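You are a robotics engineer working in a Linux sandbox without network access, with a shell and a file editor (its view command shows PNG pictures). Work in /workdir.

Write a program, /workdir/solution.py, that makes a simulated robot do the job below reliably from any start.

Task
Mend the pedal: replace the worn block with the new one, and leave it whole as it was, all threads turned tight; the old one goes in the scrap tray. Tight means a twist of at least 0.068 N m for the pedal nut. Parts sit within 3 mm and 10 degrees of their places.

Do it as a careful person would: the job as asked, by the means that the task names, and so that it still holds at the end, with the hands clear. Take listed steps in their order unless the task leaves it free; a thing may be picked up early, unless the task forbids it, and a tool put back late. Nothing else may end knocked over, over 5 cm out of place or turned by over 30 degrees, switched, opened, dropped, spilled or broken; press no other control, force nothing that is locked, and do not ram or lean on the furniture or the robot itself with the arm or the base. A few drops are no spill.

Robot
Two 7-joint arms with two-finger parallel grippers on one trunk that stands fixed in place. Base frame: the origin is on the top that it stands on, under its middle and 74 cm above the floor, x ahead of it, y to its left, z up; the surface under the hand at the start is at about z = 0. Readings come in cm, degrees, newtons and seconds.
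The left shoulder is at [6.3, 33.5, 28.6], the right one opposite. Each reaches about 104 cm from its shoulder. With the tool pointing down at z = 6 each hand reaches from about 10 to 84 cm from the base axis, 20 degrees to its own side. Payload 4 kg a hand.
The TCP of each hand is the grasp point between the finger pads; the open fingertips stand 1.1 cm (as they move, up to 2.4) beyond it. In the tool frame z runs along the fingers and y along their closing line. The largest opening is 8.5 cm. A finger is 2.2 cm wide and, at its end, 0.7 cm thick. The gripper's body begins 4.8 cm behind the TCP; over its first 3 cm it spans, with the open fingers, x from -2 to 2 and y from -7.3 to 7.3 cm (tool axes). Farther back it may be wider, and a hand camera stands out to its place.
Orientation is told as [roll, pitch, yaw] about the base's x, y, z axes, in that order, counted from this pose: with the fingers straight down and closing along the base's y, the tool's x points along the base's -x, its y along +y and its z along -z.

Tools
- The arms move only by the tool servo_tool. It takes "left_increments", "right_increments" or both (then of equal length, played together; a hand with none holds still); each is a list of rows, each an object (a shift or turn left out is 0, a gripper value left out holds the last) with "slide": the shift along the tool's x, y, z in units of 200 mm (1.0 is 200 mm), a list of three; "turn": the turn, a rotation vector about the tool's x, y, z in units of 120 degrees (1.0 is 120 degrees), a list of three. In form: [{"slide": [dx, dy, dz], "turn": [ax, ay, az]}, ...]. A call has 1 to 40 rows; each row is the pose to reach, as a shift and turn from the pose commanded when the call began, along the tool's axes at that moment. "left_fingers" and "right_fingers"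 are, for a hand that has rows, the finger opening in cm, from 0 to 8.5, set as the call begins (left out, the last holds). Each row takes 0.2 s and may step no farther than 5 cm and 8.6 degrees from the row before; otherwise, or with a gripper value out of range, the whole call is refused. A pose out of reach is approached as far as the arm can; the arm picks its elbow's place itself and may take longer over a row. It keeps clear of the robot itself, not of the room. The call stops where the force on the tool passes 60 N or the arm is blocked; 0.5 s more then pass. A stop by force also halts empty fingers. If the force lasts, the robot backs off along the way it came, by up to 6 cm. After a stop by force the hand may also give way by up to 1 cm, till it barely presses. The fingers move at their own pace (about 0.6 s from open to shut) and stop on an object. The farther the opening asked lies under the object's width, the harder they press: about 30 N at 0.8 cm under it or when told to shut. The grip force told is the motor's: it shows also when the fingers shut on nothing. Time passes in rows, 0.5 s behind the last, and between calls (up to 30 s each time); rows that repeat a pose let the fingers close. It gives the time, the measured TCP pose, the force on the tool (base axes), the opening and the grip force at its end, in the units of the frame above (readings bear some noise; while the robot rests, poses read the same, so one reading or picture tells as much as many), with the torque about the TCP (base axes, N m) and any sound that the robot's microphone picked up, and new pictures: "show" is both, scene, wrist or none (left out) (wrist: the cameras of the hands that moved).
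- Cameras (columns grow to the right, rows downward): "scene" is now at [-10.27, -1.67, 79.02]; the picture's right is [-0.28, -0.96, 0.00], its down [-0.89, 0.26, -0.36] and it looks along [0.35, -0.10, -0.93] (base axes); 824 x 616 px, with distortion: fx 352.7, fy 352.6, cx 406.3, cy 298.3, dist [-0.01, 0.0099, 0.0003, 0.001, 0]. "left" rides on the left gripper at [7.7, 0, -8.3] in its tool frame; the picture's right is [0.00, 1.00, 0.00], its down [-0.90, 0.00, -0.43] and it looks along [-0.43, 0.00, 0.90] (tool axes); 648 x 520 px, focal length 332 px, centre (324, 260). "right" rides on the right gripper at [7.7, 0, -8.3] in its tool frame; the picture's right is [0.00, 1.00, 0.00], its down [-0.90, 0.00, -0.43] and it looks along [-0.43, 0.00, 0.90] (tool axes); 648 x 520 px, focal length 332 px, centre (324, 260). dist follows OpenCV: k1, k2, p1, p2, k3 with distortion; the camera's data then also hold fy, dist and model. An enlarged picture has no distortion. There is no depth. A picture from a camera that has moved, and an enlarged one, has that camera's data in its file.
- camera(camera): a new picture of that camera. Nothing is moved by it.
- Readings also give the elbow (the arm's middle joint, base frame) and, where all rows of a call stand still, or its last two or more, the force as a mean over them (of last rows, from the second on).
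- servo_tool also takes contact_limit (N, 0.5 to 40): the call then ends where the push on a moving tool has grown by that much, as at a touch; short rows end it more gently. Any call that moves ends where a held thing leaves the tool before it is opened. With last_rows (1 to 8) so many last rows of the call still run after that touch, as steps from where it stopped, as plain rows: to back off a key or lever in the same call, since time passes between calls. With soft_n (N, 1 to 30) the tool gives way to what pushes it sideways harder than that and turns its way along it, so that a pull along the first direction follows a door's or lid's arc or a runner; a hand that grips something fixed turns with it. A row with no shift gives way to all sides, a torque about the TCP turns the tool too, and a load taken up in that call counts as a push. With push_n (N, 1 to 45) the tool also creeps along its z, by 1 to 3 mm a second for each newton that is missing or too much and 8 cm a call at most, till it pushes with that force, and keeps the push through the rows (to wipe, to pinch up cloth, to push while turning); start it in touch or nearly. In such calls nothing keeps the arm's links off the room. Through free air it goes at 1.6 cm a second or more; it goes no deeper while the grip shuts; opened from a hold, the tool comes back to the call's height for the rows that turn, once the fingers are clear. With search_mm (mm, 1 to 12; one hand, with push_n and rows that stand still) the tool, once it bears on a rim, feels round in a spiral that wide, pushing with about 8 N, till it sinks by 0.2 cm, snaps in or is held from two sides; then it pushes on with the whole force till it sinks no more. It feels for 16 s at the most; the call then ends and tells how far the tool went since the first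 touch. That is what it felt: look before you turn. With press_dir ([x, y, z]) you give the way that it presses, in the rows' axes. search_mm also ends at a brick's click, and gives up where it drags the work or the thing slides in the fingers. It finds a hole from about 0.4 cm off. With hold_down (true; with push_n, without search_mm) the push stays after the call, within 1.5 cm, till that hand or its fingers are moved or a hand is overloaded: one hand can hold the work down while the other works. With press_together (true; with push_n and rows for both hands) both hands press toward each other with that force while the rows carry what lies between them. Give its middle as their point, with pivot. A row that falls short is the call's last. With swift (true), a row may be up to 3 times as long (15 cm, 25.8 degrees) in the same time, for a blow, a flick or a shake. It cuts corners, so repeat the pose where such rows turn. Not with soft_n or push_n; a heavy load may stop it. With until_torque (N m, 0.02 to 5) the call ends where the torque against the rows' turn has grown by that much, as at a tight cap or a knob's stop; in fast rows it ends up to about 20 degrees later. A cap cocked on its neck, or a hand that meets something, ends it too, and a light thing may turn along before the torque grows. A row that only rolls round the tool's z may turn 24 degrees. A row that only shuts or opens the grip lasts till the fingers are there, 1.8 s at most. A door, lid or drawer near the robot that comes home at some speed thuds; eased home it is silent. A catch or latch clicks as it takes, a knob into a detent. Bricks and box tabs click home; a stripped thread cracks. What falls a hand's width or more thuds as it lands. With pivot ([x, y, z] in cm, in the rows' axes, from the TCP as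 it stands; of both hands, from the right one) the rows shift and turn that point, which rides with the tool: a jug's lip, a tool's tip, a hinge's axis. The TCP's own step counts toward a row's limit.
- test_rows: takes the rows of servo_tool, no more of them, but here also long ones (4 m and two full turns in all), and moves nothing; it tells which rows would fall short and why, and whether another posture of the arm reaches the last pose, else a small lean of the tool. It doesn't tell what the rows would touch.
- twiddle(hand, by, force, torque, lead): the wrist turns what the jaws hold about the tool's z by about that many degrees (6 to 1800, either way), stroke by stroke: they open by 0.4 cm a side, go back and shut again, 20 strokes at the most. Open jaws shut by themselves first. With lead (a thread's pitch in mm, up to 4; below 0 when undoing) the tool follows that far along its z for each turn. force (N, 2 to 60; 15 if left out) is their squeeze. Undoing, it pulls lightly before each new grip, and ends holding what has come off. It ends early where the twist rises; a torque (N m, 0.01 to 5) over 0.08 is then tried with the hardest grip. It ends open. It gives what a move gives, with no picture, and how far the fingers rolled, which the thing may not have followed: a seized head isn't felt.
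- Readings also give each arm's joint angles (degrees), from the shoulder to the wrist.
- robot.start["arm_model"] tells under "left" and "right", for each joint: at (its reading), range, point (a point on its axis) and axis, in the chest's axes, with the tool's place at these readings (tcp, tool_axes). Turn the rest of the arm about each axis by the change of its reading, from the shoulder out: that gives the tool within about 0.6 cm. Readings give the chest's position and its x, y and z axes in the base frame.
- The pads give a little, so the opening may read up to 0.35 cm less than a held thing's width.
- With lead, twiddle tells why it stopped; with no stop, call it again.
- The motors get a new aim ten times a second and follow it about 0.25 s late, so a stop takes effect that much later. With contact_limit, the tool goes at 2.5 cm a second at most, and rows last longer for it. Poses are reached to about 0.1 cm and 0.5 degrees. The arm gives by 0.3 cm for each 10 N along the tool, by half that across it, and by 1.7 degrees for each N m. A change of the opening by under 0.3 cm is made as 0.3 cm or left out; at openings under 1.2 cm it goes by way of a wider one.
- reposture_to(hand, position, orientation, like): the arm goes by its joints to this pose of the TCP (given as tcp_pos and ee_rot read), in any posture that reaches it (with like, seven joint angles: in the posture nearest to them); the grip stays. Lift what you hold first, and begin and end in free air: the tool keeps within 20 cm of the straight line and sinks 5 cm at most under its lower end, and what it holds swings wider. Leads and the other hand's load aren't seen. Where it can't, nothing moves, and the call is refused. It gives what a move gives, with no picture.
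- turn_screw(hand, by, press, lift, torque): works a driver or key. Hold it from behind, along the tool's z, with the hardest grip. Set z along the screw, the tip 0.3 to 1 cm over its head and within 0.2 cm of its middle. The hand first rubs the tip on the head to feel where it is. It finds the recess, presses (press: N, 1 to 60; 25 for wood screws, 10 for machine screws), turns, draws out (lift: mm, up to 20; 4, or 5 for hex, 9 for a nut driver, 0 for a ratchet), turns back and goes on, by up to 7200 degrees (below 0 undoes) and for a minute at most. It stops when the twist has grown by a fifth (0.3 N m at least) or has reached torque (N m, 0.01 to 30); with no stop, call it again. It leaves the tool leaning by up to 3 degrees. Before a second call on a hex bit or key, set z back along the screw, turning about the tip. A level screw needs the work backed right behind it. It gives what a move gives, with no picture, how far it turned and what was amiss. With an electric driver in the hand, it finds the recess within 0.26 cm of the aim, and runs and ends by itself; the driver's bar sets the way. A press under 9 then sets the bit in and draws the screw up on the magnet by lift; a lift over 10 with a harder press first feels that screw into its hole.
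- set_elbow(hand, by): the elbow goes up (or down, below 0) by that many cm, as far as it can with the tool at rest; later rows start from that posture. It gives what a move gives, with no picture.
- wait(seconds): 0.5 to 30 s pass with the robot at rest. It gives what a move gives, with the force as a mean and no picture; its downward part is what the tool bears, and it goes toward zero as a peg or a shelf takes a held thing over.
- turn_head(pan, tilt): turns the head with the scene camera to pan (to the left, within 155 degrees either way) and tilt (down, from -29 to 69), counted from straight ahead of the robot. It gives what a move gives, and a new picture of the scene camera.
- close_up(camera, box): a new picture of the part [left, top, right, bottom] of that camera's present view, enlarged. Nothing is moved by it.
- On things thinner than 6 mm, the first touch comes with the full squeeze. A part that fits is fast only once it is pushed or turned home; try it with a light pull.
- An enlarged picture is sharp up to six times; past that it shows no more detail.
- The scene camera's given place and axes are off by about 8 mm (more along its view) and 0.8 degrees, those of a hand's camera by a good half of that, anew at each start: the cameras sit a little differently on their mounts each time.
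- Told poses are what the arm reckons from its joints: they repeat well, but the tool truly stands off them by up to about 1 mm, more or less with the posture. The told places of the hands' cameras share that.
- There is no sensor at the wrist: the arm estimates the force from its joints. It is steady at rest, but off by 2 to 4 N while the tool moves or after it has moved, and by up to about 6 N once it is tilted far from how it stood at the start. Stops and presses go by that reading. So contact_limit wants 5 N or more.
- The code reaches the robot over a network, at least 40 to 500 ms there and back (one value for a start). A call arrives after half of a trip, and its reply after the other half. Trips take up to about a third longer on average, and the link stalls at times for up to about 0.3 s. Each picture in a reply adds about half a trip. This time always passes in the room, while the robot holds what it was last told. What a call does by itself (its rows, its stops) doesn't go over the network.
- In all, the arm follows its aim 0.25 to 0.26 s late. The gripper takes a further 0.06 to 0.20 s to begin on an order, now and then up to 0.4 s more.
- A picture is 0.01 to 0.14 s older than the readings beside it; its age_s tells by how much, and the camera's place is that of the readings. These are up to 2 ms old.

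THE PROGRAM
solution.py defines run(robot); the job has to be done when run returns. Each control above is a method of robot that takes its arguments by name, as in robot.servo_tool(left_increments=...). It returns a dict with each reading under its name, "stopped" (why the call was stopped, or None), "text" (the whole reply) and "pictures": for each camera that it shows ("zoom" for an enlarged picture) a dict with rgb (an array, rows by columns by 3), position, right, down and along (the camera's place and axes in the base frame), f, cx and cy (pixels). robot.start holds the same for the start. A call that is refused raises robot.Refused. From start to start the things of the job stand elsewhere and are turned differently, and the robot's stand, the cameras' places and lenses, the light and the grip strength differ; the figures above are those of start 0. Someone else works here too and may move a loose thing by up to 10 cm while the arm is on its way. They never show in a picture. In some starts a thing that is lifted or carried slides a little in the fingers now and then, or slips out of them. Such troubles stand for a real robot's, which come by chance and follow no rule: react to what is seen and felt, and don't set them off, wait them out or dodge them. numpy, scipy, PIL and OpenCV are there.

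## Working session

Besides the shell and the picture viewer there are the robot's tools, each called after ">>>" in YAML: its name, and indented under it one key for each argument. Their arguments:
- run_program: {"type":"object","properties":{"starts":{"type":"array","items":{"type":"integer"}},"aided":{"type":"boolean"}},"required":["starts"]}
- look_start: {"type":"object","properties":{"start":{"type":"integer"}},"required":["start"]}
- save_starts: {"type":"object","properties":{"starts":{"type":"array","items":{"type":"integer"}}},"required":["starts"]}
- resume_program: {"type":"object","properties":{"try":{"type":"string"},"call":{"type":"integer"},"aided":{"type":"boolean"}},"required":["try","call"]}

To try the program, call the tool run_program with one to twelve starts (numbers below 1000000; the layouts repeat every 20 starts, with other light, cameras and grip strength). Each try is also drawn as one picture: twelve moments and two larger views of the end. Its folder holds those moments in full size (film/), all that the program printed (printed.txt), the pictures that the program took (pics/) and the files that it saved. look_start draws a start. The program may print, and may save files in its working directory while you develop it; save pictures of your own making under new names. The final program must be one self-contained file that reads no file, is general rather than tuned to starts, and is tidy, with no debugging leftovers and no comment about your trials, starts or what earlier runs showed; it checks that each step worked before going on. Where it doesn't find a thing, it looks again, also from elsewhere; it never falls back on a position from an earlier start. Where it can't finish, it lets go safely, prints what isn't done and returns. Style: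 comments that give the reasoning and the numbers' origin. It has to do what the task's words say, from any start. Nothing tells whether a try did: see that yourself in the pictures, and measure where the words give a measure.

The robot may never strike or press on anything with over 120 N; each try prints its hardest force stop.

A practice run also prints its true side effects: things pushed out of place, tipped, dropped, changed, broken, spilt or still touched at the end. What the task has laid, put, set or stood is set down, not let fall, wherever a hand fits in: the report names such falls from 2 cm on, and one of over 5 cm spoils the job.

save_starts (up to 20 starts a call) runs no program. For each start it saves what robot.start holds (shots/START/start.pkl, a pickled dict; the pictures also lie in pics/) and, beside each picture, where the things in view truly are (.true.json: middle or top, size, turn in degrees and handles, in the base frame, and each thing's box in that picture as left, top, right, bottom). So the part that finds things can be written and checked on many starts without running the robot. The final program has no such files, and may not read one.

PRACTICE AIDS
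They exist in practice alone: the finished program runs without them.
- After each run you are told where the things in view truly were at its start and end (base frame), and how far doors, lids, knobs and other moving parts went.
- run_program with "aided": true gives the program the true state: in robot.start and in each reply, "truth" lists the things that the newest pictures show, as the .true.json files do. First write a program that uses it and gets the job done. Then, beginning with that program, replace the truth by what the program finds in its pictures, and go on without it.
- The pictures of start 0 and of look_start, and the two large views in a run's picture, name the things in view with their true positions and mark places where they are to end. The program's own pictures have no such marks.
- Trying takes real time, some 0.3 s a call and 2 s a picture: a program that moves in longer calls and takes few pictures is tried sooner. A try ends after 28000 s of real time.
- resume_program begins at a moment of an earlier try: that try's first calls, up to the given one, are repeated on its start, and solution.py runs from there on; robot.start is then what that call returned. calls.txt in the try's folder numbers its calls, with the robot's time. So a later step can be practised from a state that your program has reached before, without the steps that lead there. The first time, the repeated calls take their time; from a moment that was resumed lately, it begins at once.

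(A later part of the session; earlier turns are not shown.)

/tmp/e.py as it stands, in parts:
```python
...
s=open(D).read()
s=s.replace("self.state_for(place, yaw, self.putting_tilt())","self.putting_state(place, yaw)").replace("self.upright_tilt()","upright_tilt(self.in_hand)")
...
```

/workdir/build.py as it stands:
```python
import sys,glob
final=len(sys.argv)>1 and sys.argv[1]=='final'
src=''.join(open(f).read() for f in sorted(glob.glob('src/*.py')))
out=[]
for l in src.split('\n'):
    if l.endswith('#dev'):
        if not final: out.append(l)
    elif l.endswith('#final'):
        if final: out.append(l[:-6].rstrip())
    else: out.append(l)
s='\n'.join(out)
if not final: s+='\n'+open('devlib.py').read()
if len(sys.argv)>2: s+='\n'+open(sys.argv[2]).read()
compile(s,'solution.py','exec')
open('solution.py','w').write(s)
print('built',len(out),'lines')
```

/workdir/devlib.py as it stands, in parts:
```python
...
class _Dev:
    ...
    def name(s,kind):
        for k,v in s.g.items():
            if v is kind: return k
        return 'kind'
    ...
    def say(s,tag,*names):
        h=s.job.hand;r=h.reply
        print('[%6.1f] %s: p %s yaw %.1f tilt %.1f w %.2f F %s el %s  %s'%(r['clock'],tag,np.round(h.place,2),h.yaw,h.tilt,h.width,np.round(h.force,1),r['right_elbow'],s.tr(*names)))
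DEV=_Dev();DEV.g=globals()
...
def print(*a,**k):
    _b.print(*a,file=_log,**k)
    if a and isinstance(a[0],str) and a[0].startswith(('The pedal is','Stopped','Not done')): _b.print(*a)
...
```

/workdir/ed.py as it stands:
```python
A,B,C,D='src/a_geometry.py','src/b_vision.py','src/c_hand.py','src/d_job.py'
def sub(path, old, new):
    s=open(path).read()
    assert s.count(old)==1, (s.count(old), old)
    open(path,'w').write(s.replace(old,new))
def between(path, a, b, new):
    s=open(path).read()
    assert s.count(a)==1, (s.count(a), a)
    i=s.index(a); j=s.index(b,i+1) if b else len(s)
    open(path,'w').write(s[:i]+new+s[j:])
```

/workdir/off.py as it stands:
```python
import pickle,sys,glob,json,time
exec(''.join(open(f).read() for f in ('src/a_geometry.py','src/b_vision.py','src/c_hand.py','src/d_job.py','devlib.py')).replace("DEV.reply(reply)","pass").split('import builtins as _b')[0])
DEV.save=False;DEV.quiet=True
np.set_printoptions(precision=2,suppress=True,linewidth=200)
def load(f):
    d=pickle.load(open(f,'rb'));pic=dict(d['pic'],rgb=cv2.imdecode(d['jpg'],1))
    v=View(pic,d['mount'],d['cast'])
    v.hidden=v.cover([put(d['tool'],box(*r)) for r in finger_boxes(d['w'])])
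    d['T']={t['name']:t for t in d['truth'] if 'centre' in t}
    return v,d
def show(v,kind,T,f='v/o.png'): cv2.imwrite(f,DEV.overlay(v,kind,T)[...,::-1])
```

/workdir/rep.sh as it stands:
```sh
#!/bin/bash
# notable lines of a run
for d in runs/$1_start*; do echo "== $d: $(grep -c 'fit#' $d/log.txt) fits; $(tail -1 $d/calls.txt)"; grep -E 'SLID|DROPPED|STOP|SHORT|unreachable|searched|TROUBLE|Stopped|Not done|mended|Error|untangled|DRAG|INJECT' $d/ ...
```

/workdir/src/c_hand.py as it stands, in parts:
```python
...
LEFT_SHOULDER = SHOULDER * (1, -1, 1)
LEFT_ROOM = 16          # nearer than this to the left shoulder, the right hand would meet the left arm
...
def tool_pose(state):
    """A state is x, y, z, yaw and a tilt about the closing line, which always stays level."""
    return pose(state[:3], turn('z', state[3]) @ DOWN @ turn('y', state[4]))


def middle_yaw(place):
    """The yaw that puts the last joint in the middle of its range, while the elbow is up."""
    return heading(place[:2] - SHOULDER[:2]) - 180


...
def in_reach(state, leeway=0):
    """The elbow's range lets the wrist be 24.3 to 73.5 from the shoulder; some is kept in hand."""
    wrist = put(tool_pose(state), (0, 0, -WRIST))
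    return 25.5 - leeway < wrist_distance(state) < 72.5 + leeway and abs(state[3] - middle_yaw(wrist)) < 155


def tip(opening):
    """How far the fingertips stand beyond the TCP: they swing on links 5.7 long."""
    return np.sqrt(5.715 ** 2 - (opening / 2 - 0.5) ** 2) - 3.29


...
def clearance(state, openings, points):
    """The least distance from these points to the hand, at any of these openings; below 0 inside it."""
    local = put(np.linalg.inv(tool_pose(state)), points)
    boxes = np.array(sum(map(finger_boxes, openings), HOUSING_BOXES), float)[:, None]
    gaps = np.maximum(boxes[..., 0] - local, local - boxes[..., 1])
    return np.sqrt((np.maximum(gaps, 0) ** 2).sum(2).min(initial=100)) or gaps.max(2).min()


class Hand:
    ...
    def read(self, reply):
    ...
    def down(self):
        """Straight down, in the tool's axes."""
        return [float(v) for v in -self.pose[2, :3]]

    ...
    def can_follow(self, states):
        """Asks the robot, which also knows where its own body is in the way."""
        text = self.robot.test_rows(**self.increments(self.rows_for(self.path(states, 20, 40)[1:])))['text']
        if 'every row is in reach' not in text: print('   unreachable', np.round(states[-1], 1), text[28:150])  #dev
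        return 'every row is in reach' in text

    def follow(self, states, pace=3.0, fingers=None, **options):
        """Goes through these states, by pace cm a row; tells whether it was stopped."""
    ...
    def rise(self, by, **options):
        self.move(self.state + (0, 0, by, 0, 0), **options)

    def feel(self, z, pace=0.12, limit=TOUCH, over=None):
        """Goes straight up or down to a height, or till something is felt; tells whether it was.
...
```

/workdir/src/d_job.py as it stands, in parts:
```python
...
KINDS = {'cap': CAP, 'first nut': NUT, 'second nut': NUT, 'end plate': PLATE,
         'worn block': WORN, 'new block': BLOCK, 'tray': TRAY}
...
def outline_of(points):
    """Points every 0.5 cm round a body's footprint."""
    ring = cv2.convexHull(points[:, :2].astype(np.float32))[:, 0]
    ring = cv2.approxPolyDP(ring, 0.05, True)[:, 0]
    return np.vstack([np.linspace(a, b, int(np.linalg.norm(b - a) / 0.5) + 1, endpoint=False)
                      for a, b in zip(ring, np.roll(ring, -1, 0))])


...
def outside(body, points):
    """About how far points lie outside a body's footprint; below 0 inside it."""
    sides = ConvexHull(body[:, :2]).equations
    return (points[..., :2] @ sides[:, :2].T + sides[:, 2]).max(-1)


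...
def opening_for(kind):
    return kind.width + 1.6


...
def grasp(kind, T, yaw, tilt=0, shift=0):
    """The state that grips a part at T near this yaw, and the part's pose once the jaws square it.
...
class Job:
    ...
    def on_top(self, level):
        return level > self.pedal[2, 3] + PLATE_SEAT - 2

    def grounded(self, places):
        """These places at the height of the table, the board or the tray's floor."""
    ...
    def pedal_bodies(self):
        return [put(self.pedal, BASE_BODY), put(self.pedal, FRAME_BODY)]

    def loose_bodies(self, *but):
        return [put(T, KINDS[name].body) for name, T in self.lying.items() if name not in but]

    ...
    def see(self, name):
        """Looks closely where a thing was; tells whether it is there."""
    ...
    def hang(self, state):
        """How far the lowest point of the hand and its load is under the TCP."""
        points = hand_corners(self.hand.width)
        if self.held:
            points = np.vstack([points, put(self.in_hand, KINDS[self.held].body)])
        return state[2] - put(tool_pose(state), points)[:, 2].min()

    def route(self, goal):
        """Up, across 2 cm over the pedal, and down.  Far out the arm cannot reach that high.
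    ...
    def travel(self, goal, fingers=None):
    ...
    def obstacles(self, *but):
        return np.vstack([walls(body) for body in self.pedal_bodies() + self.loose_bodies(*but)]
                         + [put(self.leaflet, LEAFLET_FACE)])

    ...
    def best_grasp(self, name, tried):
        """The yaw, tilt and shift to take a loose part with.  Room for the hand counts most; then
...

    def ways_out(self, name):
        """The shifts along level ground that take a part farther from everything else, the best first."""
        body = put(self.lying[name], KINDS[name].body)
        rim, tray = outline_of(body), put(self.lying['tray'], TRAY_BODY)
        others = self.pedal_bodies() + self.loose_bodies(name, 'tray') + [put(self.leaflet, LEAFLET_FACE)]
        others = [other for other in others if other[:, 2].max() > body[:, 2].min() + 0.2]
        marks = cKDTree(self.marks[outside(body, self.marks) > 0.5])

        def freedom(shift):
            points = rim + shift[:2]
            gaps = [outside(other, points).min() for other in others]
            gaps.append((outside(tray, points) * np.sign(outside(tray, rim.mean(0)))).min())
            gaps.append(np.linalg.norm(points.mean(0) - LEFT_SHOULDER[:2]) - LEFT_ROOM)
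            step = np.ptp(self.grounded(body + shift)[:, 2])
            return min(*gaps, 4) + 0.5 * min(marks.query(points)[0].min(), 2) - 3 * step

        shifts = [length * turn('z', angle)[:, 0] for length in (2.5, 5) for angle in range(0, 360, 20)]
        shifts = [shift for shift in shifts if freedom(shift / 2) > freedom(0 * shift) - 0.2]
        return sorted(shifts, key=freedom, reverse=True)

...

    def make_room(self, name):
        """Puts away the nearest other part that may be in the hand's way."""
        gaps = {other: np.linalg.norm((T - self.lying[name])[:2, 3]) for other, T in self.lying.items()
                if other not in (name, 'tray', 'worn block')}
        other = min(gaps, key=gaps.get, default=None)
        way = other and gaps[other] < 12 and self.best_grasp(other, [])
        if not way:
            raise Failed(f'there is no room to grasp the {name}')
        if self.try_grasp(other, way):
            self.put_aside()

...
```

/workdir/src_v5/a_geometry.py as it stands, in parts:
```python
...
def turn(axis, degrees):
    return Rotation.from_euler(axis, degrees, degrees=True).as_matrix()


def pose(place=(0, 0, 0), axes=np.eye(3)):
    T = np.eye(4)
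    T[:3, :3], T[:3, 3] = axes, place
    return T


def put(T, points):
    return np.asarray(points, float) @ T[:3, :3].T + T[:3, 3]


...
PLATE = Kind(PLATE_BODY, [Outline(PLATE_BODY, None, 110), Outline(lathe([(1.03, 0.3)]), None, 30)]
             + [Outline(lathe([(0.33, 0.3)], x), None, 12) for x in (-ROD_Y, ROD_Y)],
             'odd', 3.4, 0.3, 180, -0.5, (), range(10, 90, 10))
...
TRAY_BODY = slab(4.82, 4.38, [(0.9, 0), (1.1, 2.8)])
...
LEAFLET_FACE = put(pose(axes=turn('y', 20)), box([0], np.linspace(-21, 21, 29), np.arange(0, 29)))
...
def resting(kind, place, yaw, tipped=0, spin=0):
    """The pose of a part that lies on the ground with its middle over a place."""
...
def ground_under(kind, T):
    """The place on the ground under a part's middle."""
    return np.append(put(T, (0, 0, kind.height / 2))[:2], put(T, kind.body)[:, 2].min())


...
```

```bash
cd /workdir; ./rep.sh 043 200 22
```

```text
== runs/043_start19: 117 fits; 436 936.9 s camera
INJECT 0 end plate share 0.15 from [ 26.9  11.6  18.7 -90.2   0. ] -> end plate [21.6, 12.8, 1.1] y-110 t180 | pedal [28.4  8.1]
[ 421.4] DRAG end plate by [-0.9 -4.9]: p [21.88 12.84  3.42] yaw -0.4 tilt -14.9 w 0.00 F [-1.2 -1.7 -0.5] el [20.79, -6.19, 57.4]  end plate [21.6, 12.8, 1.0] y-110 t180
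[ 426.5] DRAGGED: p [21.13  7.93  7.41] yaw -0.3 tilt -14.8 w 0.00 F [-0.9 -1.4 -0.8] el [19.99, -10.8, 61.47]  end plate [20.8, 8.2, 1.1] y-112 t180
[ 440.2] DRAG end plate by [-0.4  2.5]: p [21.26  8.21  3.45] yaw 0.2 tilt -14.9 w 0.00 F [-1.  -1.4  0.5] el [20.3, -8.1, 59.41]  end plate [20.9, 8.3, 1.1] y-112 t180
[ 444.1] DRAGGED: p [20.85 10.72  7.63] yaw 0.2 tilt -14.9 w 0.00 F [-0.1 -1.4 -1.5] el [20.19, -9.49, 60.49]  end plate [20.6, 10.6, 1.1] y-112 t180
[ 456.4] DRAG end plate by [0.4 2.5]: p [21.06 10.53  3.47] yaw 0.2 tilt -15.0 w 0.00 F [-1.2 -1.1  1. ] el [20.4, -7.0, 58.4]  end plate [20.6, 10.6, 1.1] y-112 t180
[ 460.3] DRAGGED: p [21.51 12.98  7.52] yaw 0.1 tilt -14.9 w 0.00 F [ 0.1 -0.6 -0.5] el [20.7, -8.39, 59.39]  end plate [21.0, 12.9, 1.1] y-110 t180
[ 472.4] DRAG end plate by [-0.9 -4.9]: p [21.62 12.84  3.51] yaw -0.3 tilt -15.1 w 0.00 F [-1.7 -1.   1. ] el [20.81, -6.08, 57.39]  end plate [21.0, 12.9, 1.1] y-110 t180
[ 477.5] DRAGGED: p [20.69  7.87  7.37] yaw 0.1 tilt -15.0 w 0.00 F [-0.6 -1.3 -0.4] el [19.88, -10.81, 61.52]  end plate [20.2, 8.3, 1.1] y-111 t180
[ 490.6] DRAG end plate by [-0.4  2.5]: p [20.89  8.2   3.51] yaw -15.2 tilt -15.1 w 0.00 F [-1.9 -1.3  0.5] el [19.81, -7.11, 58.69]  end plate [20.3, 8.3, 1.1] y-111 t180
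[ 494.5] DRAGGED: p [20.48 10.67  7.39] yaw -15.3 tilt -15.1 w 0.00 F [-1.  -1.  -0.4] el [19.6, -8.09, 59.7]  end plate [20.1, 10.5, 1.1] y-110 t180
[ 505.6] DRAG end plate by [0.4 2.5]: p [20.77 10.25  3.53] yaw -14.8 tilt -15.0 w 0.00 F [-0.4 -1.5 -0.5] el [19.89, -6.2, 57.92]  end plate [20.1, 10.5, 1.1] y-110 t180
[ 509.3] DRAGGED: p [21.16 12.68  7.02] yaw -14.9 tilt -14.7 w 0.00 F [-1.6 -0.9 -0.2] el [20.19, -7.1, 58.57]  end plate [20.5, 12.6, 1.1] y-108 t180
[ 527.9] DRAG end plate by [ 0.4 -2.5]: p [20.44 12.69  3.54] yaw -44.7 tilt 0.0 w 0.00 F [-0.4 -0.5 -0.5] el [23.81, -8.3, 57.71]  end plate [20.5, 12.7, 1.1] y-108 t180
[ 531.8] DRAGGED: p [20.9  10.3   7.27] yaw -45.2 tilt -0.1 w 0.00 F [-0.3  0.  -0.1] el [23.5, -11.8, 60.4]  end plate [20.9, 10.7, 1.1] y-109 t180
[ 544.1] DRAG end plate by [-0.4 -2.5]: p [21.32 10.66  3.45] yaw 0.2 tilt -15.2 w 0.00 F [-0.7 -1.7 -0.6] el [20.99, -7.01, 58.11]  end plate [20.9, 10.7, 1.1] y-109 t180
[ 548.0] DRAGGED: p [20.88  8.21  7.5 ] yaw 0.2 tilt -15.1 w 0.00 F [ 0.3 -1.4 -0.8] el [20.5, -10.7, 61.19]  end plate [20.4, 8.2, 1.1] y-109 t180
   TROUBLE pick_up <- regain <- persist <run_path>.Failed: the end plate could not be picked up
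[ 568.0] DRAG end plate by [-0.4  2.5]: p [20.88  8.06  3.44] yaw -15.1 tilt -15.2 w 0.00 F [-1.1 -2.1 -0.9] el [20.11, -7.11, 58.6]  end plate [20.5, 8.2, 1.1] y-109 t180
[ 571.9] DRAGGED: p [20.56 10.55  7.51] yaw -15.1 tilt -15.0 w 0.00 F [-0.4 -0.9 -0.8] el [19.9, -8.28, 59.71]  end plate [20.2, 10.6, 1.1] y-109 t180
[ 623.6] DRAG end plate by [0.9 4.9]: p [20.26 10.45  3.53] yaw -45.4 tilt 0.0 w 0.00 F [-1.  -0.4 -1.3] el [23.31, -9.4, 58.8]  end plate [20.2, 10.6, 1.1] y-109 t180
[ 627.2] DRAGGED: p [20.67 12.36  7.39] yaw -45.1 tilt 0.2 w 0.00 F [-0.9  0.4 -0.4] el [23.29, -10.61, 59.7]  end plate [20.5, 12.7, 1.1] y-108 t180
== runs/043_start2: 96 fits; 364 646.9 s camera
   SLIDSEEN second nut [-0.15  0.06  2.76] rot [-0.   8.9  0.1] q 0.72 after 0.69 pedal nut foot~[0.08 0.17 2.45] t1 (hand tilt -0)
INJECT 0 end plate share 1.00 from [ 24.1  13.2  12.  -60.    0. ] -> end plate [24.2, 13.3, 1.1] y-62 t0 | pedal [28.4  2.8]
[ 415.1] DRAG end plate by [-2.5  4.3]: p [24.16 13.31  3.55] yaw -104.9 tilt -0.1 w 0.00 F [0.9 0.  2.5] el [23.29, -7.91, 57.6]  end plate [24.2, 13.3, 1.1] y-62 t0
[ 420.1] DRAGGED: p [21.68 17.6   7.54] yaw -104.9 tilt -0.1 w 0.00 F [-1.2  0.6  0. ] el [21.2, -7.01, 58.0]  end plate [23.0, 15.6, 1.1] y-62 t0
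INJECT 1 end plate share 1.00 from [ 22.7  13.5  12.2 -60.    0. ] -> end plate [22.8, 13.6, 1.1] y-61 t0 | pedal [28.4  2.8]
INJECT 2 end plate share 0.70 from [ 24.4  12.   18.7 -68.8   0. ] -> end plate [24.7, 12.3, 1.1] y-69 t0 | pedal [28.4  2.8]
[ 522.8] DRAG end plate by [-2.5  4.3]: p [24.41 12.05  3.63] yaw -104.9 tilt -15.2 w 0.00 F [0.4 1.4 1.8] el [23.6, -4.1, 53.6]  end plate [25.2, 12.7, 1.1] y-72 t0
[ 527.8] DRAGGED: p [21.89 16.32  7.57] yaw -105.1 tilt -14.7 w 0.00 F [-1.  -0.1 -1.2] el [21.41, -2.91, 53.69]  end plate [22.4, 16.3, 1.1] y-75 t0
INJECT 3 end plate share 0.00 from [ 28.1   3.7  18.7 -89.2   0. ] -> end plate [28.3, 3.7, 14.3] y-90 t1 | pedal [28.4  2.8]
INJECT 4 end plate share 1.00 from [ 22.9  14.6  13.4 -60.    0. ] -> end plate [21.3, 13.7, 1.1] y-60 t0 | pedal [28.4  2.8]
== runs/043_start5: 393 fits; 466 1210.1 s camera
INJECT 0 end plate share 0.40 from [ 26.6  13.9  18.7 -78.2   0. ] -> end plate [25.2, 13.7, 3.4] y-115 t146 | pedal [28.5  8.1]
[ 431.2] DRAG end plate by [0.9 4.9]: p [25.23 13.72  6.38] yaw -45.4 tilt 0.0 w 0.00 F [-1.1  0.   0.3] el [25.0, -9.81, 58.11]  end plate [25.2, 13.8, 3.8] y-110 t176
[ 436.7] DRAGGED: p [26.04 18.69 12.37] yaw -45.0 tilt -0.0 w 0.00 F [-2.1  1.4 -0.2] el [24.21, -9.11, 58.1]  end plate [25.2, 13.8, 3.4] y-116 t147
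[ 493.1] DRAG end plate by [0.9 4.9]: p [25.26 13.77  6.37] yaw -45.0 tilt 0.1 w 0.00 F [-0.7  0.1  2.5] el [25.11, -9.89, 58.11]  end plate [25.2, 13.9, 3.8] y-111 t175
[ 498.6] DRAGGED: p [26.14 18.76 12.4 ] yaw -45.0 tilt 0.1 w 0.00 F [-0.4  0.1  1.9] el [24.39, -9.09, 57.89]  end plate [25.2, 13.8, 3.4] y-115 t147
[ 561.6] DRAG end plate by [0.9 4.9]: p [25.2  13.91  6.38] yaw -45.3 tilt -0.1 w 0.00 F [0.8 1.1 2.6] el [24.99, -9.71, 58.01]  end plate [25.2, 13.9, 3.7] y-111 t167
[ 567.1] DRAGGED: p [26.06 18.86 12.39] yaw -44.8 tilt 0.2 w 0.00 F [-0.9 -0.8  1.4] el [24.29, -9.06, 58.02]  end plate [25.2, 13.8, 3.4] y-114 t147
[ 631.5] DRAG end plate by [0.9 4.9]: p [25.25 13.87  6.43] yaw -45.0 tilt -0.0 w 0.00 F [-0.4 -0.7  2.4] el [25.0, -9.81, 58.11]  end plate [25.2, 13.9, 3.6] y-111 t166
[ 637.1] DRAGGED: p [26.07 18.8  12.35] yaw -45.0 tilt -0.0 w 0.00 F [-0.4 -0.2  1.2] el [24.2, -9.08, 58.0]  end plate [25.2, 13.8, 3.4] y-114 t147
[ 689.5] DRAG end plate by [0.9 4.9]: p [25.15 13.97  6.41] yaw -44.8 tilt 0.3 w 0.00 F [-2.9  0.5  3.6] el [24.98, -9.9, 58.1]  end plate [25.2, 13.9, 3.5] y-111 t157
[ 695.1] DRAGGED: p [26.06 18.8  12.32] yaw -44.9 tilt -0.0 w 0.00 F [-0.4 -1.2  1.2] el [24.31, -8.99, 57.89]  end plate [25.2, 13.8, 3.4] y-113 t147
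[ 751.5] DRAG end plate by [0.9 4.9]: p [25.13 13.85  6.4 ] yaw -44.8 tilt -0.1 w 0.00 F [-0.6  1.   2.8] el [24.89, -9.71, 58.11]  end plate [25.2, 13.9, 3.7] y-110 t169
[ 757.0] DRAGGED: p [26.06 18.78 12.25] yaw -44.8 tilt -0.1 w 0.00 F [-0.9  0.3  1.1] el [24.3, -9.03, 57.91]  end plate [25.2, 13.9, 3.4] y-113 t147
[ 871.9] DRAG end plate by [0.9 4.9]: p [25.07 13.99  6.35] yaw -60.0 tilt 0.3 w 0.00 F [-0.8 -1.   2.6] el [25.5, -9.91, 57.8]  end plate [25.1, 13.5, 3.4] y-106 t146
[ 877.2] DRAGGED: p [25.98 18.93 11.65] yaw -60.0 tilt 0.3 w 0.00 F [-1.3  0.4  1.1] el [24.91, -8.91, 57.49]  end plate [25.1, 13.6, 3.4] y-106 t146
[1010.7] DRAG end plate by [-0.9  4.9]: p [24.71 13.2   6.32] yaw -165.0 tilt 29.9 w 0.00 F [-3.1  0.2  3.4] el [3.1, -5.29, 60.19]  end plate [25.0, 13.5, 3.4] y-104 t146
[1015.8] DRAGGED: p [23.88 18.09 10.3 ] yaw -165.0 tilt 29.9 w 0.00 F [-0.8 -0.6  0.2] el [4.7, -6.11, 60.88]  end plate [25.0, 13.5, 3.4] y-104 t146
   TROUBLE pick_up <- regain <- persist <run_path>.Failed: the end plate could not be picked up
[1123.1] DRAG end plate by [-0.9  4.9]: p [24.95 13.54  6.38] yaw -44.8 tilt -0.1 w 0.00 F [-0.9  0.2  2.3] el [27.2, -10.7, 57.31]  end plate [25.0, 13.6, 3.8] y-98 t178
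[1128.6] DRAGGED: p [24.09 18.47 12.24] yaw -44.9 tilt -0.0 w 0.00 F [-1.3  0.2  1.3] el [25.5, -9.5, 57.5]  end plate [25.0, 13.5, 3.4] y-102 t146
[1176.6] DRAG end plate by [-0.9  4.9]: p [24.92 13.5   6.06] yaw -45.1 tilt 0.0 w 0.00 F [-0.3 -0.2  1.6] el [27.01, -10.5, 57.31]  end plate [21.4, 20.5, 1.1] y-88 t180
[1182.1] DRAGGED: p [24.05 18.44 12.28] yaw -45.1 tilt 0.0 w 0.00 F [-0.6 -0.4  2. ] el [25.2, -9.49, 57.7]  end plate [21.4, 20.5, 1.1] y-88 t180
== runs/043_start7: 120 fits; 298 646.5 s camera
INJECT 0 end plate share 0.00 from [ 23.7  18.9  18.7 -89.9   0. ] -> end plate [23.6, 18.6, 14.3] y-89 t0 | pedal [23.6 18. ]
INJECT 1 end plate share 1.00 from [  23.6  -12.1   13.  -120.     0. ] -> end plate [23.6, -12.1, 0.2] y-120 t0 | pedal [23.6 18. ]
INJECT 2 end plate share 0.00 from [ 23.   19.9  18.8 -89.9   0. ] -> end plate [16.4, 23.1, 1.1] y-119 t180 | pedal [23.6 18. ]
   unreachable [ 16.4  20.6   3.8   0.  -15. ]  row 3, 4, 5 (row 3: the arm would meet the other arm; short by 0.0 cm and 7.0 degrees; another posture of the arm reaches
   unreachable [ 16.4  20.4   3.8 -15.  -15. ]  row 3, 4, 5 (row 3: the arm would meet the other arm; short by 0.0 cm and 15.0 degrees; another posture of the arm reache
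   unreachable [ 16.2  20.2   3.8 -60.  -15. ]  row 2, 3, 4, 5 (row 2: the arm would meet the other arm; short by 1.9 cm and 8.0 degrees; no clear posture reaches the la
   unreachable [ 15.9  20.8   3.9 -75.  -30. ]  row 3, 4, 5 (row 3: the arm would meet the other arm; short by 8.7 cm and 31.0 degrees; no clear posture reaches the last
   unreachable [ 16.3  20.2   3.8 -45.  -15. ]  row 2, 3, 4, 5 (row 2: the arm would meet the other arm; short by 1.9 cm and 6.0 degrees; no clear posture reaches the la
   unreachable [ 16.3  20.3   3.8 -30.  -15. ]  row 2, 3, 4, 5 (row 2: the arm would meet the other arm; short by 1.7 cm and 4.0 degrees; no clear posture reaches the la
   unreachable [ 15.9  20.6   3.6 -45.    0. ]  row 2, 3 (row 2: the arm would meet the other arm; short by 2.4 cm and 8.0 degrees; another posture of the arm reaches th
   unreachable [  15.7   20.6    3.9 -180.    30. ]  row 7, 8 (row 7: the arm would meet the other arm; short by 0.0 cm and 12.0 degrees; another posture of the arm reaches t
[ 561.4] DRAG end plate by [-0.4 -2.5]: p [16.79 23.16  3.51] yaw 14.9 tilt -14.9 w 0.00 F [-0.2  1.5  0.3] el [20.7, -1.41, 52.09]  end plate [16.4, 23.1, 1.1] y-119 t180
[ 565.3] SHORT of [ 16.4  21.1   7.8  14.9 -15.7]: p [16.45 20.73  7.25] yaw 14.9 tilt -15.1 w 0.00 F [-1.   1.4 -1.1] el [20.49, -3.78, 55.2]  
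[ 566.1] DRAGGED: p [16.37 21.06  7.8 ] yaw 14.9 tilt -15.7 w 0.00 F [-1.8  0.9 -1.2] el [20.19, -3.9, 55.51]  end plate [15.9, 20.9, 1.1] y-119 t180
[ 577.2] DRAG end plate by [ 0.4 -2.5]: p [16.49 20.94  3.52] yaw -0.2 tilt -15.1 w 0.00 F [-0.7  1.6 -0.4] el [19.41, -1.3, 52.81]  end plate [16.0, 20.9, 1.1] y-119 t180
[ 581.1] DRAGGED: p [16.96 18.5   7.49] yaw -0.1 tilt -15.0 w 0.00 F [-1.4  0.2 -1.2] el [19.82, -4.19, 55.91]  end plate [16.4, 18.8, 1.1] y-119 t180
[ 595.1] DRAG end plate by [-0.4 -2.5]: p [16.98 18.8   3.54] yaw -0.1 tilt -14.8 w 0.00 F [-1.9  1.3  0.3] el [19.69, -2.5, 54.09]  end plate [16.4, 18.8, 1.1] y-119 t180
[ 599.0] DRAGGED: p [16.57 16.32  7.54] yaw 0.4 tilt -14.7 w 0.00 F [-1.5  1.  -0.8] el [19.61, -5.41, 57.31]  end plate [16.0, 16.7, 1.1] y-119 t180
[ 612.8] DRAG end plate by [-0.4 -2.5]: p [16.69 16.62  3.56] yaw 0.1 tilt -14.8 w 0.00 F [-1.   1.1  0.3] el [19.42, -3.4, 55.29]  end plate [16.0, 16.7, 1.1] y-119 t180
[ 616.8] DRAGGED: p [16.24 14.22  7.35] yaw 0.1 tilt -14.8 w 0.00 F [-0.2  1.3 -0.9] el [19.11, -6.39, 58.41]  end plate [15.6, 14.5, 1.1] y-120 t180
   TROUBLE make_room <- pick_up <- regain <- persist <run_path>.Failed: there is no room to grasp the end plate
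   TROUBLE make_room <- pick_up <- regain <- persist <run_path>.Failed: there is no room to grasp the end plate
```

```bash
cd /workdir && python3 - <<'EOF'
from ed import *
between(D,"    def ways_out(self, name):","    def make_room(self, name):",'''    def ways_out(self, name, points):
        """The shifts by which a part can slide to level ground where the jaws have room, the best first."""
        kind, T = KINDS[name], self.lying[name]
        body, tray = put(T, kind.body), put(self.lying['tray'], TRAY_BODY)
        rim, marks = outline_of(body), cKDTree(self.marks[outside(body, self.marks) > 0.5])
        others = self.pedal_bodies() + self.loose_bodies(name, 'tray') + [put(self.leaflet, LEAFLET_FACE)]
        others = [other for other in others if other[:, 2].max() > body[:, 2].min() + 0.2]
        grasps = {tuple(grasp(kind, T, yaw)[0].round(2)) for yaw in range(-330, 90, 30)}

        def gap(footprint):
            to_tray = outside(tray, footprint) * np.sign(outside(tray, rim.mean(0)))    # from within or without
            to_arm = np.linalg.norm(footprint.mean(0) - LEFT_SHOULDER[:2]) - LEFT_ROOM
            return min(*[outside(other, footprint).min() for other in others], to_tray.min(), to_arm)

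        ways, level = [], self.grounded(body)[:, 2].max()
        for angle in range(0, 360, 20):
            rough = 0
            for length in np.arange(1.5, 14, 1.5):
                shift = length * turn('z', angle)[:, 0]
                footprint, ground = rim + shift[:2], self.grounded(body + shift)[:, 2]
                if gap(footprint) < min(gap(rim) - 0.2, 0.3) or ground.max() > level:
                    break
                rough += 0.15 * (marks.query(footprint)[0].min() < 0.5)     # a mark may be a ridge
                states = [np.add(state, (*shift, 0, 0)) for state in grasps]
                room = max((clearance(state, [opening_for(kind)], points) for state in states if in_reach(state)),
                           default=-9)
                ways.append((min(room, 1.5) + 0.3 * min(gap(footprint), 2) - 2 * np.ptp(ground) - rough
                             - abs(length - 4) / 15, shift))
        return [shift for _, shift in sorted(ways, key=itemgetter(0), reverse=True)]

    def drag(self, name):
        """Presses on a hemmed-in part with shut fingertips and pulls it toward the open, for rubber
        grips better than wood.  Tells whether there was room for that."""
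        hand, kind, T = self.hand, KINDS[name], self.lying[name]
        body, ground = put(T, kind.body), ground_under(kind, T)
        if self.on_top(ground[2]) or np.ptp(body[:, 2]) > 7:
            return False
        top, points, options = np.append(ground[:2], body[:, 2].max()), self.obstacles(name), []
        points = points[points[:, 2] > ground[2] + 0.3]
        for yaw, tilt in product(range(-330, 90, 15), (0, -15, 15, -30, 30)):
            state = np.array([0, 0, 0, yaw, tilt], float)
            state[:3] = top - put(tool_pose(state), (-1.1 * np.sign(tilt), 0, tip(0)))      # its lower corner
            room = clearance(state, [0], points)
            if room > 0.1 and in_reach(state):
                options.append((min(room, 1.5) - abs(tilt) / 30 - abs(yaw - middle_yaw(state)) / 500, state))
        states = [state for _, state in sorted(options, key=itemgetter(0), reverse=True)[:12]]
        for shift, state in product(self.ways_out(name, points)[:25], states):
            way = np.linspace(state, state + (*shift, 0, 0), 6)
            if (in_reach(way[-1]) and all(clearance(each, [0], points) > 0.1 for each in way)
                    and hand.can_follow(self.route(state) + [way[-1]])):
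                self.travel(state + (0, 0, 1.5, 0, 0), fingers=0)
                hand.feel(ground[2] + self.hang(state) - 0.5, over=state)
                DEV.say('DRAG %s by %s' % (name, shift[:2].round(1)), name.split()[-1])  #dev
                hand.follow([hand.state + (*shift, 0, 0)], pace=0.4, push_n=6, press_dir=hand.down(), contact_limit=20)
                hand.rise(state[2] + 4 - hand.place[2], pace=1)
                self.lying[name] = pose(shift) @ T
                self.see(name)
                DEV.say('DRAGGED', name.split()[-1])  #dev
                return True
        return False

''')
EOF
grep -n INJECT runs/043_start19/log.txt runs/043_start7/log.txt | cut -c1-60; cat > /tmp/t.py <<'EOF'
exec(open('off.py').read())
import glob,types
def mkjob(f):
    v,d=load(f)
    j=Job.__new__(Job); j.pedal=d['pedal']; j.lying=d['lying']; j.held=None; j.seated={'worn block'}
    j.board=j.pedal@pose((-0.5,0,0)); j.leaflet=j.board@pose((14,0,-0.9)); j.marks=np.array([[0,0.],[50,50]])
    j.hand=types.SimpleNamespace(can_follow=lambda s:True,state=np.array([25,0,30,-90,0.]),width=5); DEV.job=j
    return j,d
for run,xy,yaw in (('043_start19',(21.6,12.8),70),('043_start19',(20.5,8.2),70),('043_start7',(16.4,23.1),61),('043_start7',(15.6,14.5),60),('043_start2',(24.2,13.3),-62)):
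    fs=sorted(glob.glob('runs/%s/k*.pkl'%run)); j,d=mkjob(fs[36])
    j.lying['end plate']=resting(PLATE,(*xy,j.pedal[2,3]),yaw)
    t=time.time(); pts=j.obstacles('end plate'); pts=pts[pts[:,2]>1.2]
    w=j.ways_out('end plate',pts)
    print(run,xy,'pedal',j.pedal[:2,3],{k:T[:2,3].round(0).tolist() for k,T in j.lying.items()},len(w),[s[:2].round(1).tolist() for s in w[:5]],'%.1fs'%(time.time()-t))
    j.lying['end plate']=pose(w[0])@j.lying['end plate']; print(j.best_grasp('end plate',[]))
EOF
python3 /tmp/t.py
```

```text
runs/043_start19/log.txt:102:INJECT 0 end plate share 0.15 f
runs/043_start19/log.txt:281:INJECT 1 end plate share 0.00 f
runs/043_start7/log.txt:107:INJECT 0 end plate share 0.00 fr
runs/043_start7/log.txt:156:INJECT 1 end plate share 1.00 fr
runs/043_start7/log.txt:205:INJECT 2 end plate share 0.00 fr
043_start19 (21.6, 12.8) pedal [28.35  8.06] {'cap': [33.0, 26.0], 'first nut': [21.0, 18.0], 'second nut': [30.0, -18.0], 'tray': [28.0, -8.0], 'new block': [30.0, 17.0], 'end plate': [22.0, 13.0]} 56 [[-7.5, 0.0], [-7.0, -2.6], [-9.0, 0.0], [-8.5, -3.1], [-6.9, -5.8]] 1.0s
   grasp end plate [  14.1   12.8    2.7 -110.     0. ] 0.0 merit 3.8
(np.float64(-110.0), np.float64(0.0), np.float64(0.0))
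043_start19 (20.5, 8.2) pedal [28.35  8.06] {'cap': [33.0, 26.0], 'first nut': [21.0, 18.0], 'second nut': [30.0, -18.0], 'tray': [28.0, -8.0], 'new block': [30.0, 17.0], 'end plate': [20.0, 8.0]} 83 [[-5.6, 2.1], [-6.0, 0.0], [-5.6, -2.1], [-5.7, 4.8], [-7.0, 2.6]] 0.6s
   grasp end plate [  14.9   10.3    2.7 -110.     0. ] 0.0 merit 3.8
(np.float64(-110.0), np.float64(0.0), np.float64(0.0))
043_start7 (16.4, 23.1) pedal [23.57 18.01] {'cap': [29.0, 30.0], 'first nut': [31.0, -16.0], 'second nut': [32.0, -10.0], 'tray': [23.0, 1.0], 'new block': [25.0, 10.0], 'end plate': [16.0, 23.0]} 56 [[-9.2, -7.7], [-10.3, -8.7], [-6.8, -11.7], [-8.0, -6.7], [-6.9, -5.8]] 0.4s
   grasp end plate [   7.2   15.4    2.7 -119.     0. ] 0.0 merit 3.7
(np.float64(-119.0), np.float64(0.0), np.float64(0.0))
043_start7 (15.6, 14.5) pedal [23.57 18.01] {'cap': [29.0, 30.0], 'first nut': [31.0, -16.0], 'second nut': [32.0, -10.0], 'tray': [23.0, 1.0], 'new block': [25.0, 10.0], 'end plate': [16.0, 14.0]} 63 [[-6.0, 0.0], [-5.6, -2.1], [-7.5, 0.0], [-7.0, -2.6], [-5.7, -4.8]] 1.3s
   grasp end plate [   9.6   14.5    2.7 -120.     0. ] 0.0 merit 3.7
(np.float64(-120.0), np.float64(0.0), np.float64(0.0))
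043_start2 (24.2, 13.3) pedal [28.42  2.8 ] {'cap': [34.0, 16.0], 'first nut': [29.0, 21.0], 'second nut': [34.0, 22.0], 'tray': [28.0, -14.0], 'new block': [35.0, 4.0], 'end plate': [24.0, 13.0]} 73 [[-0.8, 4.4], [-2.2, 3.9], [-3.4, 2.9], [2.3, 1.9], [1.5, 2.6]] 1.4s
   grasp end plate [ 23.4  17.7   2.7 -62.    0. ] 0.0 merit 3.4
(np.float64(-62.0), np.float64(0.0), np.float64(0.0))
```

```bash
cd /workdir && python3 - <<'EOF'
from ed import *
between(D,"                states = [np.add(state, (*shift, 0, 0)) for state in grasps]","    def drag(self, name):",'''                merit = 0.3 * min(gap(footprint), 2) - 2 * np.ptp(ground) - rough - abs(length - 4) / 15
                ways += [(merit + min(clearance(state, [opening_for(kind)], points), 1.5), shift, state)
                         for state in np.add(grasps, (*shift, 0, 0)) if in_reach(state)]
        ways.sort(key=itemgetter(0), reverse=True)
        yield from (shift for _, shift, state in ways[:40] if self.hand.can_follow(self.route(state)))

''')
sub(D,"grasps = {tuple(grasp(kind, T, yaw)[0].round(2)) for yaw in range(-330, 90, 30)}","grasps = np.unique([grasp(kind, T, yaw)[0].round(2) for yaw in range(-315, 90, 45)], axis=0)")
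between(D,"        for shift, state in product(self.ways_out(name, points)[:25], states):","    def make_room(self, name):",'''        ways = (np.linspace(state, state + (*shift, 0, 0), 6)
                for shift in self.ways_out(name, points) for state in states)
        for way in ways:
            if (in_reach(way[-1]) and all(clearance(state, [0], points) > 0.1 for state in way)
                    and hand.can_follow(self.route(way[0]) + [way[-1]])):
                start, change = way[0], way[-1] - way[0]
                self.travel(start + (0, 0, 1.5, 0, 0), fingers=0)
                hand.feel(ground[2] + self.hang(start) - 0.5, over=start)
                DEV.say('DRAG %s by %s' % (name, change[:2].round(1)), name.split()[-1])  #dev
                hand.follow([hand.state + change], pace=0.4, push_n=6, press_dir=hand.down(), contact_limit=20)
                hand.rise(start[2] + 4 - hand.place[2], pace=1)
                self.lying[name] = pose(change[:3]) @ T
                self.see(name)
                DEV.say('DRAGGED', name.split()[-1])  #dev
                return True
        return False

''')
EOF
sed -i 's/w=j.ways_out(.end plate.,pts)/w=list(j.ways_out("end plate",pts))/' /tmp/t.py; python3 /tmp/t.py | cut -c1-330 | grep -v '^(np' ; (echo "SEED=0; STRIP=['cap','first nut','second nut']; TRIALS=['end plate']*5"; cat drop.py) > /tmp/x.py && python3 build.py dev /tmp/x.py; grep -A40 'INJECT 1' runs/043_start19/log.txt | grep -E 'INJECT|TROUBLE|grasp|DRAG' | cut -c1-200
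```

```text
043_start19 (21.6, 12.8) pedal [28.35  8.06] {'cap': [33.0, 26.0], 'first nut': [21.0, 18.0], 'second nut': [30.0, -18.0], 'tray': [28.0, -8.0], 'new block': [30.0, 17.0], 'end plate': [22.0, 13.0]} 40 [[-7.5, 0.0], [-7.0, -2.6], [-9.0, 0.0], [-8.5, -3.1], [-6.9, -5.8]] 0.4s
   grasp end plate [  14.1   12.8    2.7 -110.     0. ] 0.0 merit 3.8
043_start19 (20.5, 8.2) pedal [28.35  8.06] {'cap': [33.0, 26.0], 'first nut': [21.0, 18.0], 'second nut': [30.0, -18.0], 'tray': [28.0, -8.0], 'new block': [30.0, 17.0], 'end plate': [20.0, 8.0]} 40 [[-5.6, 2.1], [-6.0, 0.0], [-5.6, -2.1], [-5.7, 4.8], [-7.0, 2.6]] 0.7s
   grasp end plate [  14.9   10.3    2.7 -110.     0. ] 0.0 merit 3.8
043_start7 (16.4, 23.1) pedal [23.57 18.01] {'cap': [29.0, 30.0], 'first nut': [31.0, -16.0], 'second nut': [32.0, -10.0], 'tray': [23.0, 1.0], 'new block': [25.0, 10.0], 'end plate': [16.0, 23.0]} 40 [[-9.2, -7.7], [-9.2, -7.7], [-10.3, -8.7], [-10.3, -8.7], [-6.8, -11.7]] 1.1s
   grasp end plate [   7.2   15.4    2.7 -119.     0. ] 0.0 merit 3.7
043_start7 (15.6, 14.5) pedal [23.57 18.01] {'cap': [29.0, 30.0], 'first nut': [31.0, -16.0], 'second nut': [32.0, -10.0], 'tray': [23.0, 1.0], 'new block': [25.0, 10.0], 'end plate': [16.0, 14.0]} 40 [[-6.0, 0.0], [-6.0, 0.0], [-5.6, -2.1], [-5.6, -2.1], [-7.5, 0.0]] 0.5s
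   grasp end plate [   9.6   14.5    2.7 -120.     0. ] 0.0 merit 3.7
043_start2 (24.2, 13.3) pedal [28.42  2.8 ] {'cap': [34.0, 16.0], 'first nut': [29.0, 21.0], 'second nut': [34.0, 22.0], 'tray': [28.0, -14.0], 'new block': [35.0, 4.0], 'end plate': [24.0, 13.0]} 40 [[-0.8, 4.4], [-2.2, 3.9], [-2.2, 3.9], [-3.4, 2.9], [2.3, 1.9]] 0.7s
   grasp end plate [ 23.4  17.7   2.7 -62.    0. ] 0.0 merit 3.4
built 1711 lines
INJECT 1 end plate share 0.00 from [ 29.4   8.   18.7 -90.2   0. ] -> end plate [34.8, 8.5, 1.1] y-87 t180 | pedal [28.4  8.1]
   grasp new block [  29.8   16.7    8.9 -135.1    0. ] 0.0 merit 3.4
   TROUBLE make_room <- pick_up <- regain <- persist <run_path>.Failed: there is no room to grasp the end plate
   TROUBLE make_room <- pick_up <- regain <- persist <run_path>.Failed: there is no room to grasp the end plate
   TROUBLE make_room <- pick_up <- regain <- persist <run_path>.Failed: there is no room to grasp the end plate
   TROUBLE make_room <- pick_up <- regain <- persist <- run <run_path>.Failed: there is no room to grasp the end plate
Stopped there is no room to grasp the end plate
    raise Failed(f'there is no room to grasp the {name}')
<run_path>.Failed: there is no room to grasp the end plate
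```

```bash
cd /workdir && grep -E 'LEAFLET|BOARD' runs/043_start19/log.txt | head; grep -A14 'INJECT 1' runs/043_start19/log.txt | cut -c1-200; cat >> /tmp/t.py <<'EOF'
fs=sorted(glob.glob('runs/043_start19/k*.pkl')); j,d=mkjob(fs[-8])
j.leaflet=pose((44.6,9.8,0))
j.lying['end plate']=resting(PLATE,(34.8,8.5,j.pedal[2,3]),-87)
points=j.obstacles('end plate'); points=points[points[:,2]>1.2]
top=np.array([34.8,8.5,1.2]); o=[]
for yaw, tilt in product(range(-330, 90, 15), (0, -15, 15, -30, 30)):
    state = np.array([0, 0, 0, yaw, tilt], float)
    state[:3] = top - put(tool_pose(state), (-1.1 * np.sign(tilt), 0, tip(0)))
    o.append((round(clearance(state,[0],points),2),in_reach(state),yaw,tilt))
print(sorted(o,reverse=True)[:12]); print([s[:2].round(1).tolist() for s in j.ways_out('end plate',points)][:8])
EOF
python3 /tmp/t.py | tail -2
```

```text
      fit#21 BOARD q 0.92 seen 0.61 at [27.81  8.07  0.86] yaw -0.2 tilt 0.0
      fit#22 LEAFLET q 0.45 seen 1.00 at [39.69  9.7  -0.04] yaw 0.4 tilt 0.0
INJECT 1 end plate share 0.00 from [ 29.4   8.   18.7 -90.2   0. ] -> end plate [34.8, 8.5, 1.1] y-87 t180 | pedal [28.4  8.1]
      fit#109 PLATE q 1.00 seen 1.00 at [34.66  8.59  0.86] yaw 92.5 tilt 0.1
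      truth end plate [34.8, 8.5, 1.1] y-87 t180
   grasp new block [  29.8   16.7    8.9 -135.1    0. ] 0.0 merit 3.4
      fit#110 BLOCK q 0.77 seen 1.00 at [29.83 16.77  0.9 ] yaw 45.2 tilt 0.1
      fit#111 BLOCK q 0.15 seen 0.96 at [31.27 18.28  2.08] yaw 86.6 tilt 88.8
      truth rubber block [28.5, 11.3, 9.4] y-90 t0 | new block [29.9, 16.7, 4.7] y-134 t0 | worn block [28.5, 4.7, 9.4] y-90 t0
      fit#112 BLOCK q 0.77 seen 1.00 at [29.8  16.73  0.9 ] yaw 45.5 tilt 0.6
      fit#113 BLOCK q 0.18 seen 1.00 at [25.22 13.19  2.1 ] yaw -139.9 tilt 86.8
      truth rubber block [28.5, 11.3, 9.4] y-90 t0 | new block [29.9, 16.7, 4.7] y-134 t0 | worn block [28.5, 4.7, 9.4] y-90 t0
[ 907.0] closed on new block: p [29.79 16.76  8.95] yaw -134.5 tilt 0.3 w 2.32 F [-0.6  1.   0.2] el [21.3, -7.49, 58.29]  
   spot for new block [  21.8   15.1    8.9 -180.     0.3] need 2
   SLID new block [0.06 0.12 4.24] t0 -> [0.12 0.01 4.58] t1 at 914.2 (held 5.2 s)
      fit#114 BLOCK q 0.49 seen 0.65 at [21.82 14.97  4.2 ] yaw -179.8 tilt 1.2
      in hand [-0.02  0.    8.07] rot [-0.1 -0.3 -0. ] -> [0.05 0.02 8.18] rot [-0.4 -0.8  0. ] q 0.49 truth new block foot~[0.12 0.01 8.28] t1 (hand tilt -0)
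[(np.float64(0.39), np.True_, -180, -15), (np.float64(0.32), np.True_, 0, 30), (np.float64(0.32), np.True_, -30, 30), (np.float64(0.31), np.False_, 45, 30), (np.float64(0.31), np.False_, 30, 30), (np.float64(0.31), np.False_, -315, 30), (np.float64(0.31), np.False_, -330, 30), (np.float64(0.29), np.True_, -45, 30), (np.float64(0.19), np.True_, -195, -15), (np.float64(0.17), np.True_, -165, -15), (np.float64(0.12), np.True_, -135, -30), (np.float64(0.09), np.True_, -150, -15)]
[[1.3, -7.4], [1.3, -7.4], [5.6, 2.1], [5.6, -2.1], [5.6, 2.1], [5.6, -2.1], [5.7, -4.8], [5.7, -4.8]]
```

```bash
cd /workdir && (echo "SEED=0; STRIP=['cap','first nut','second nut','end plate']; TRIALS=['worn block']*4"; cat drop.py) > /tmp/x.py && python3 build.py dev /tmp/x.py
```

```text
built 1711 lines
```

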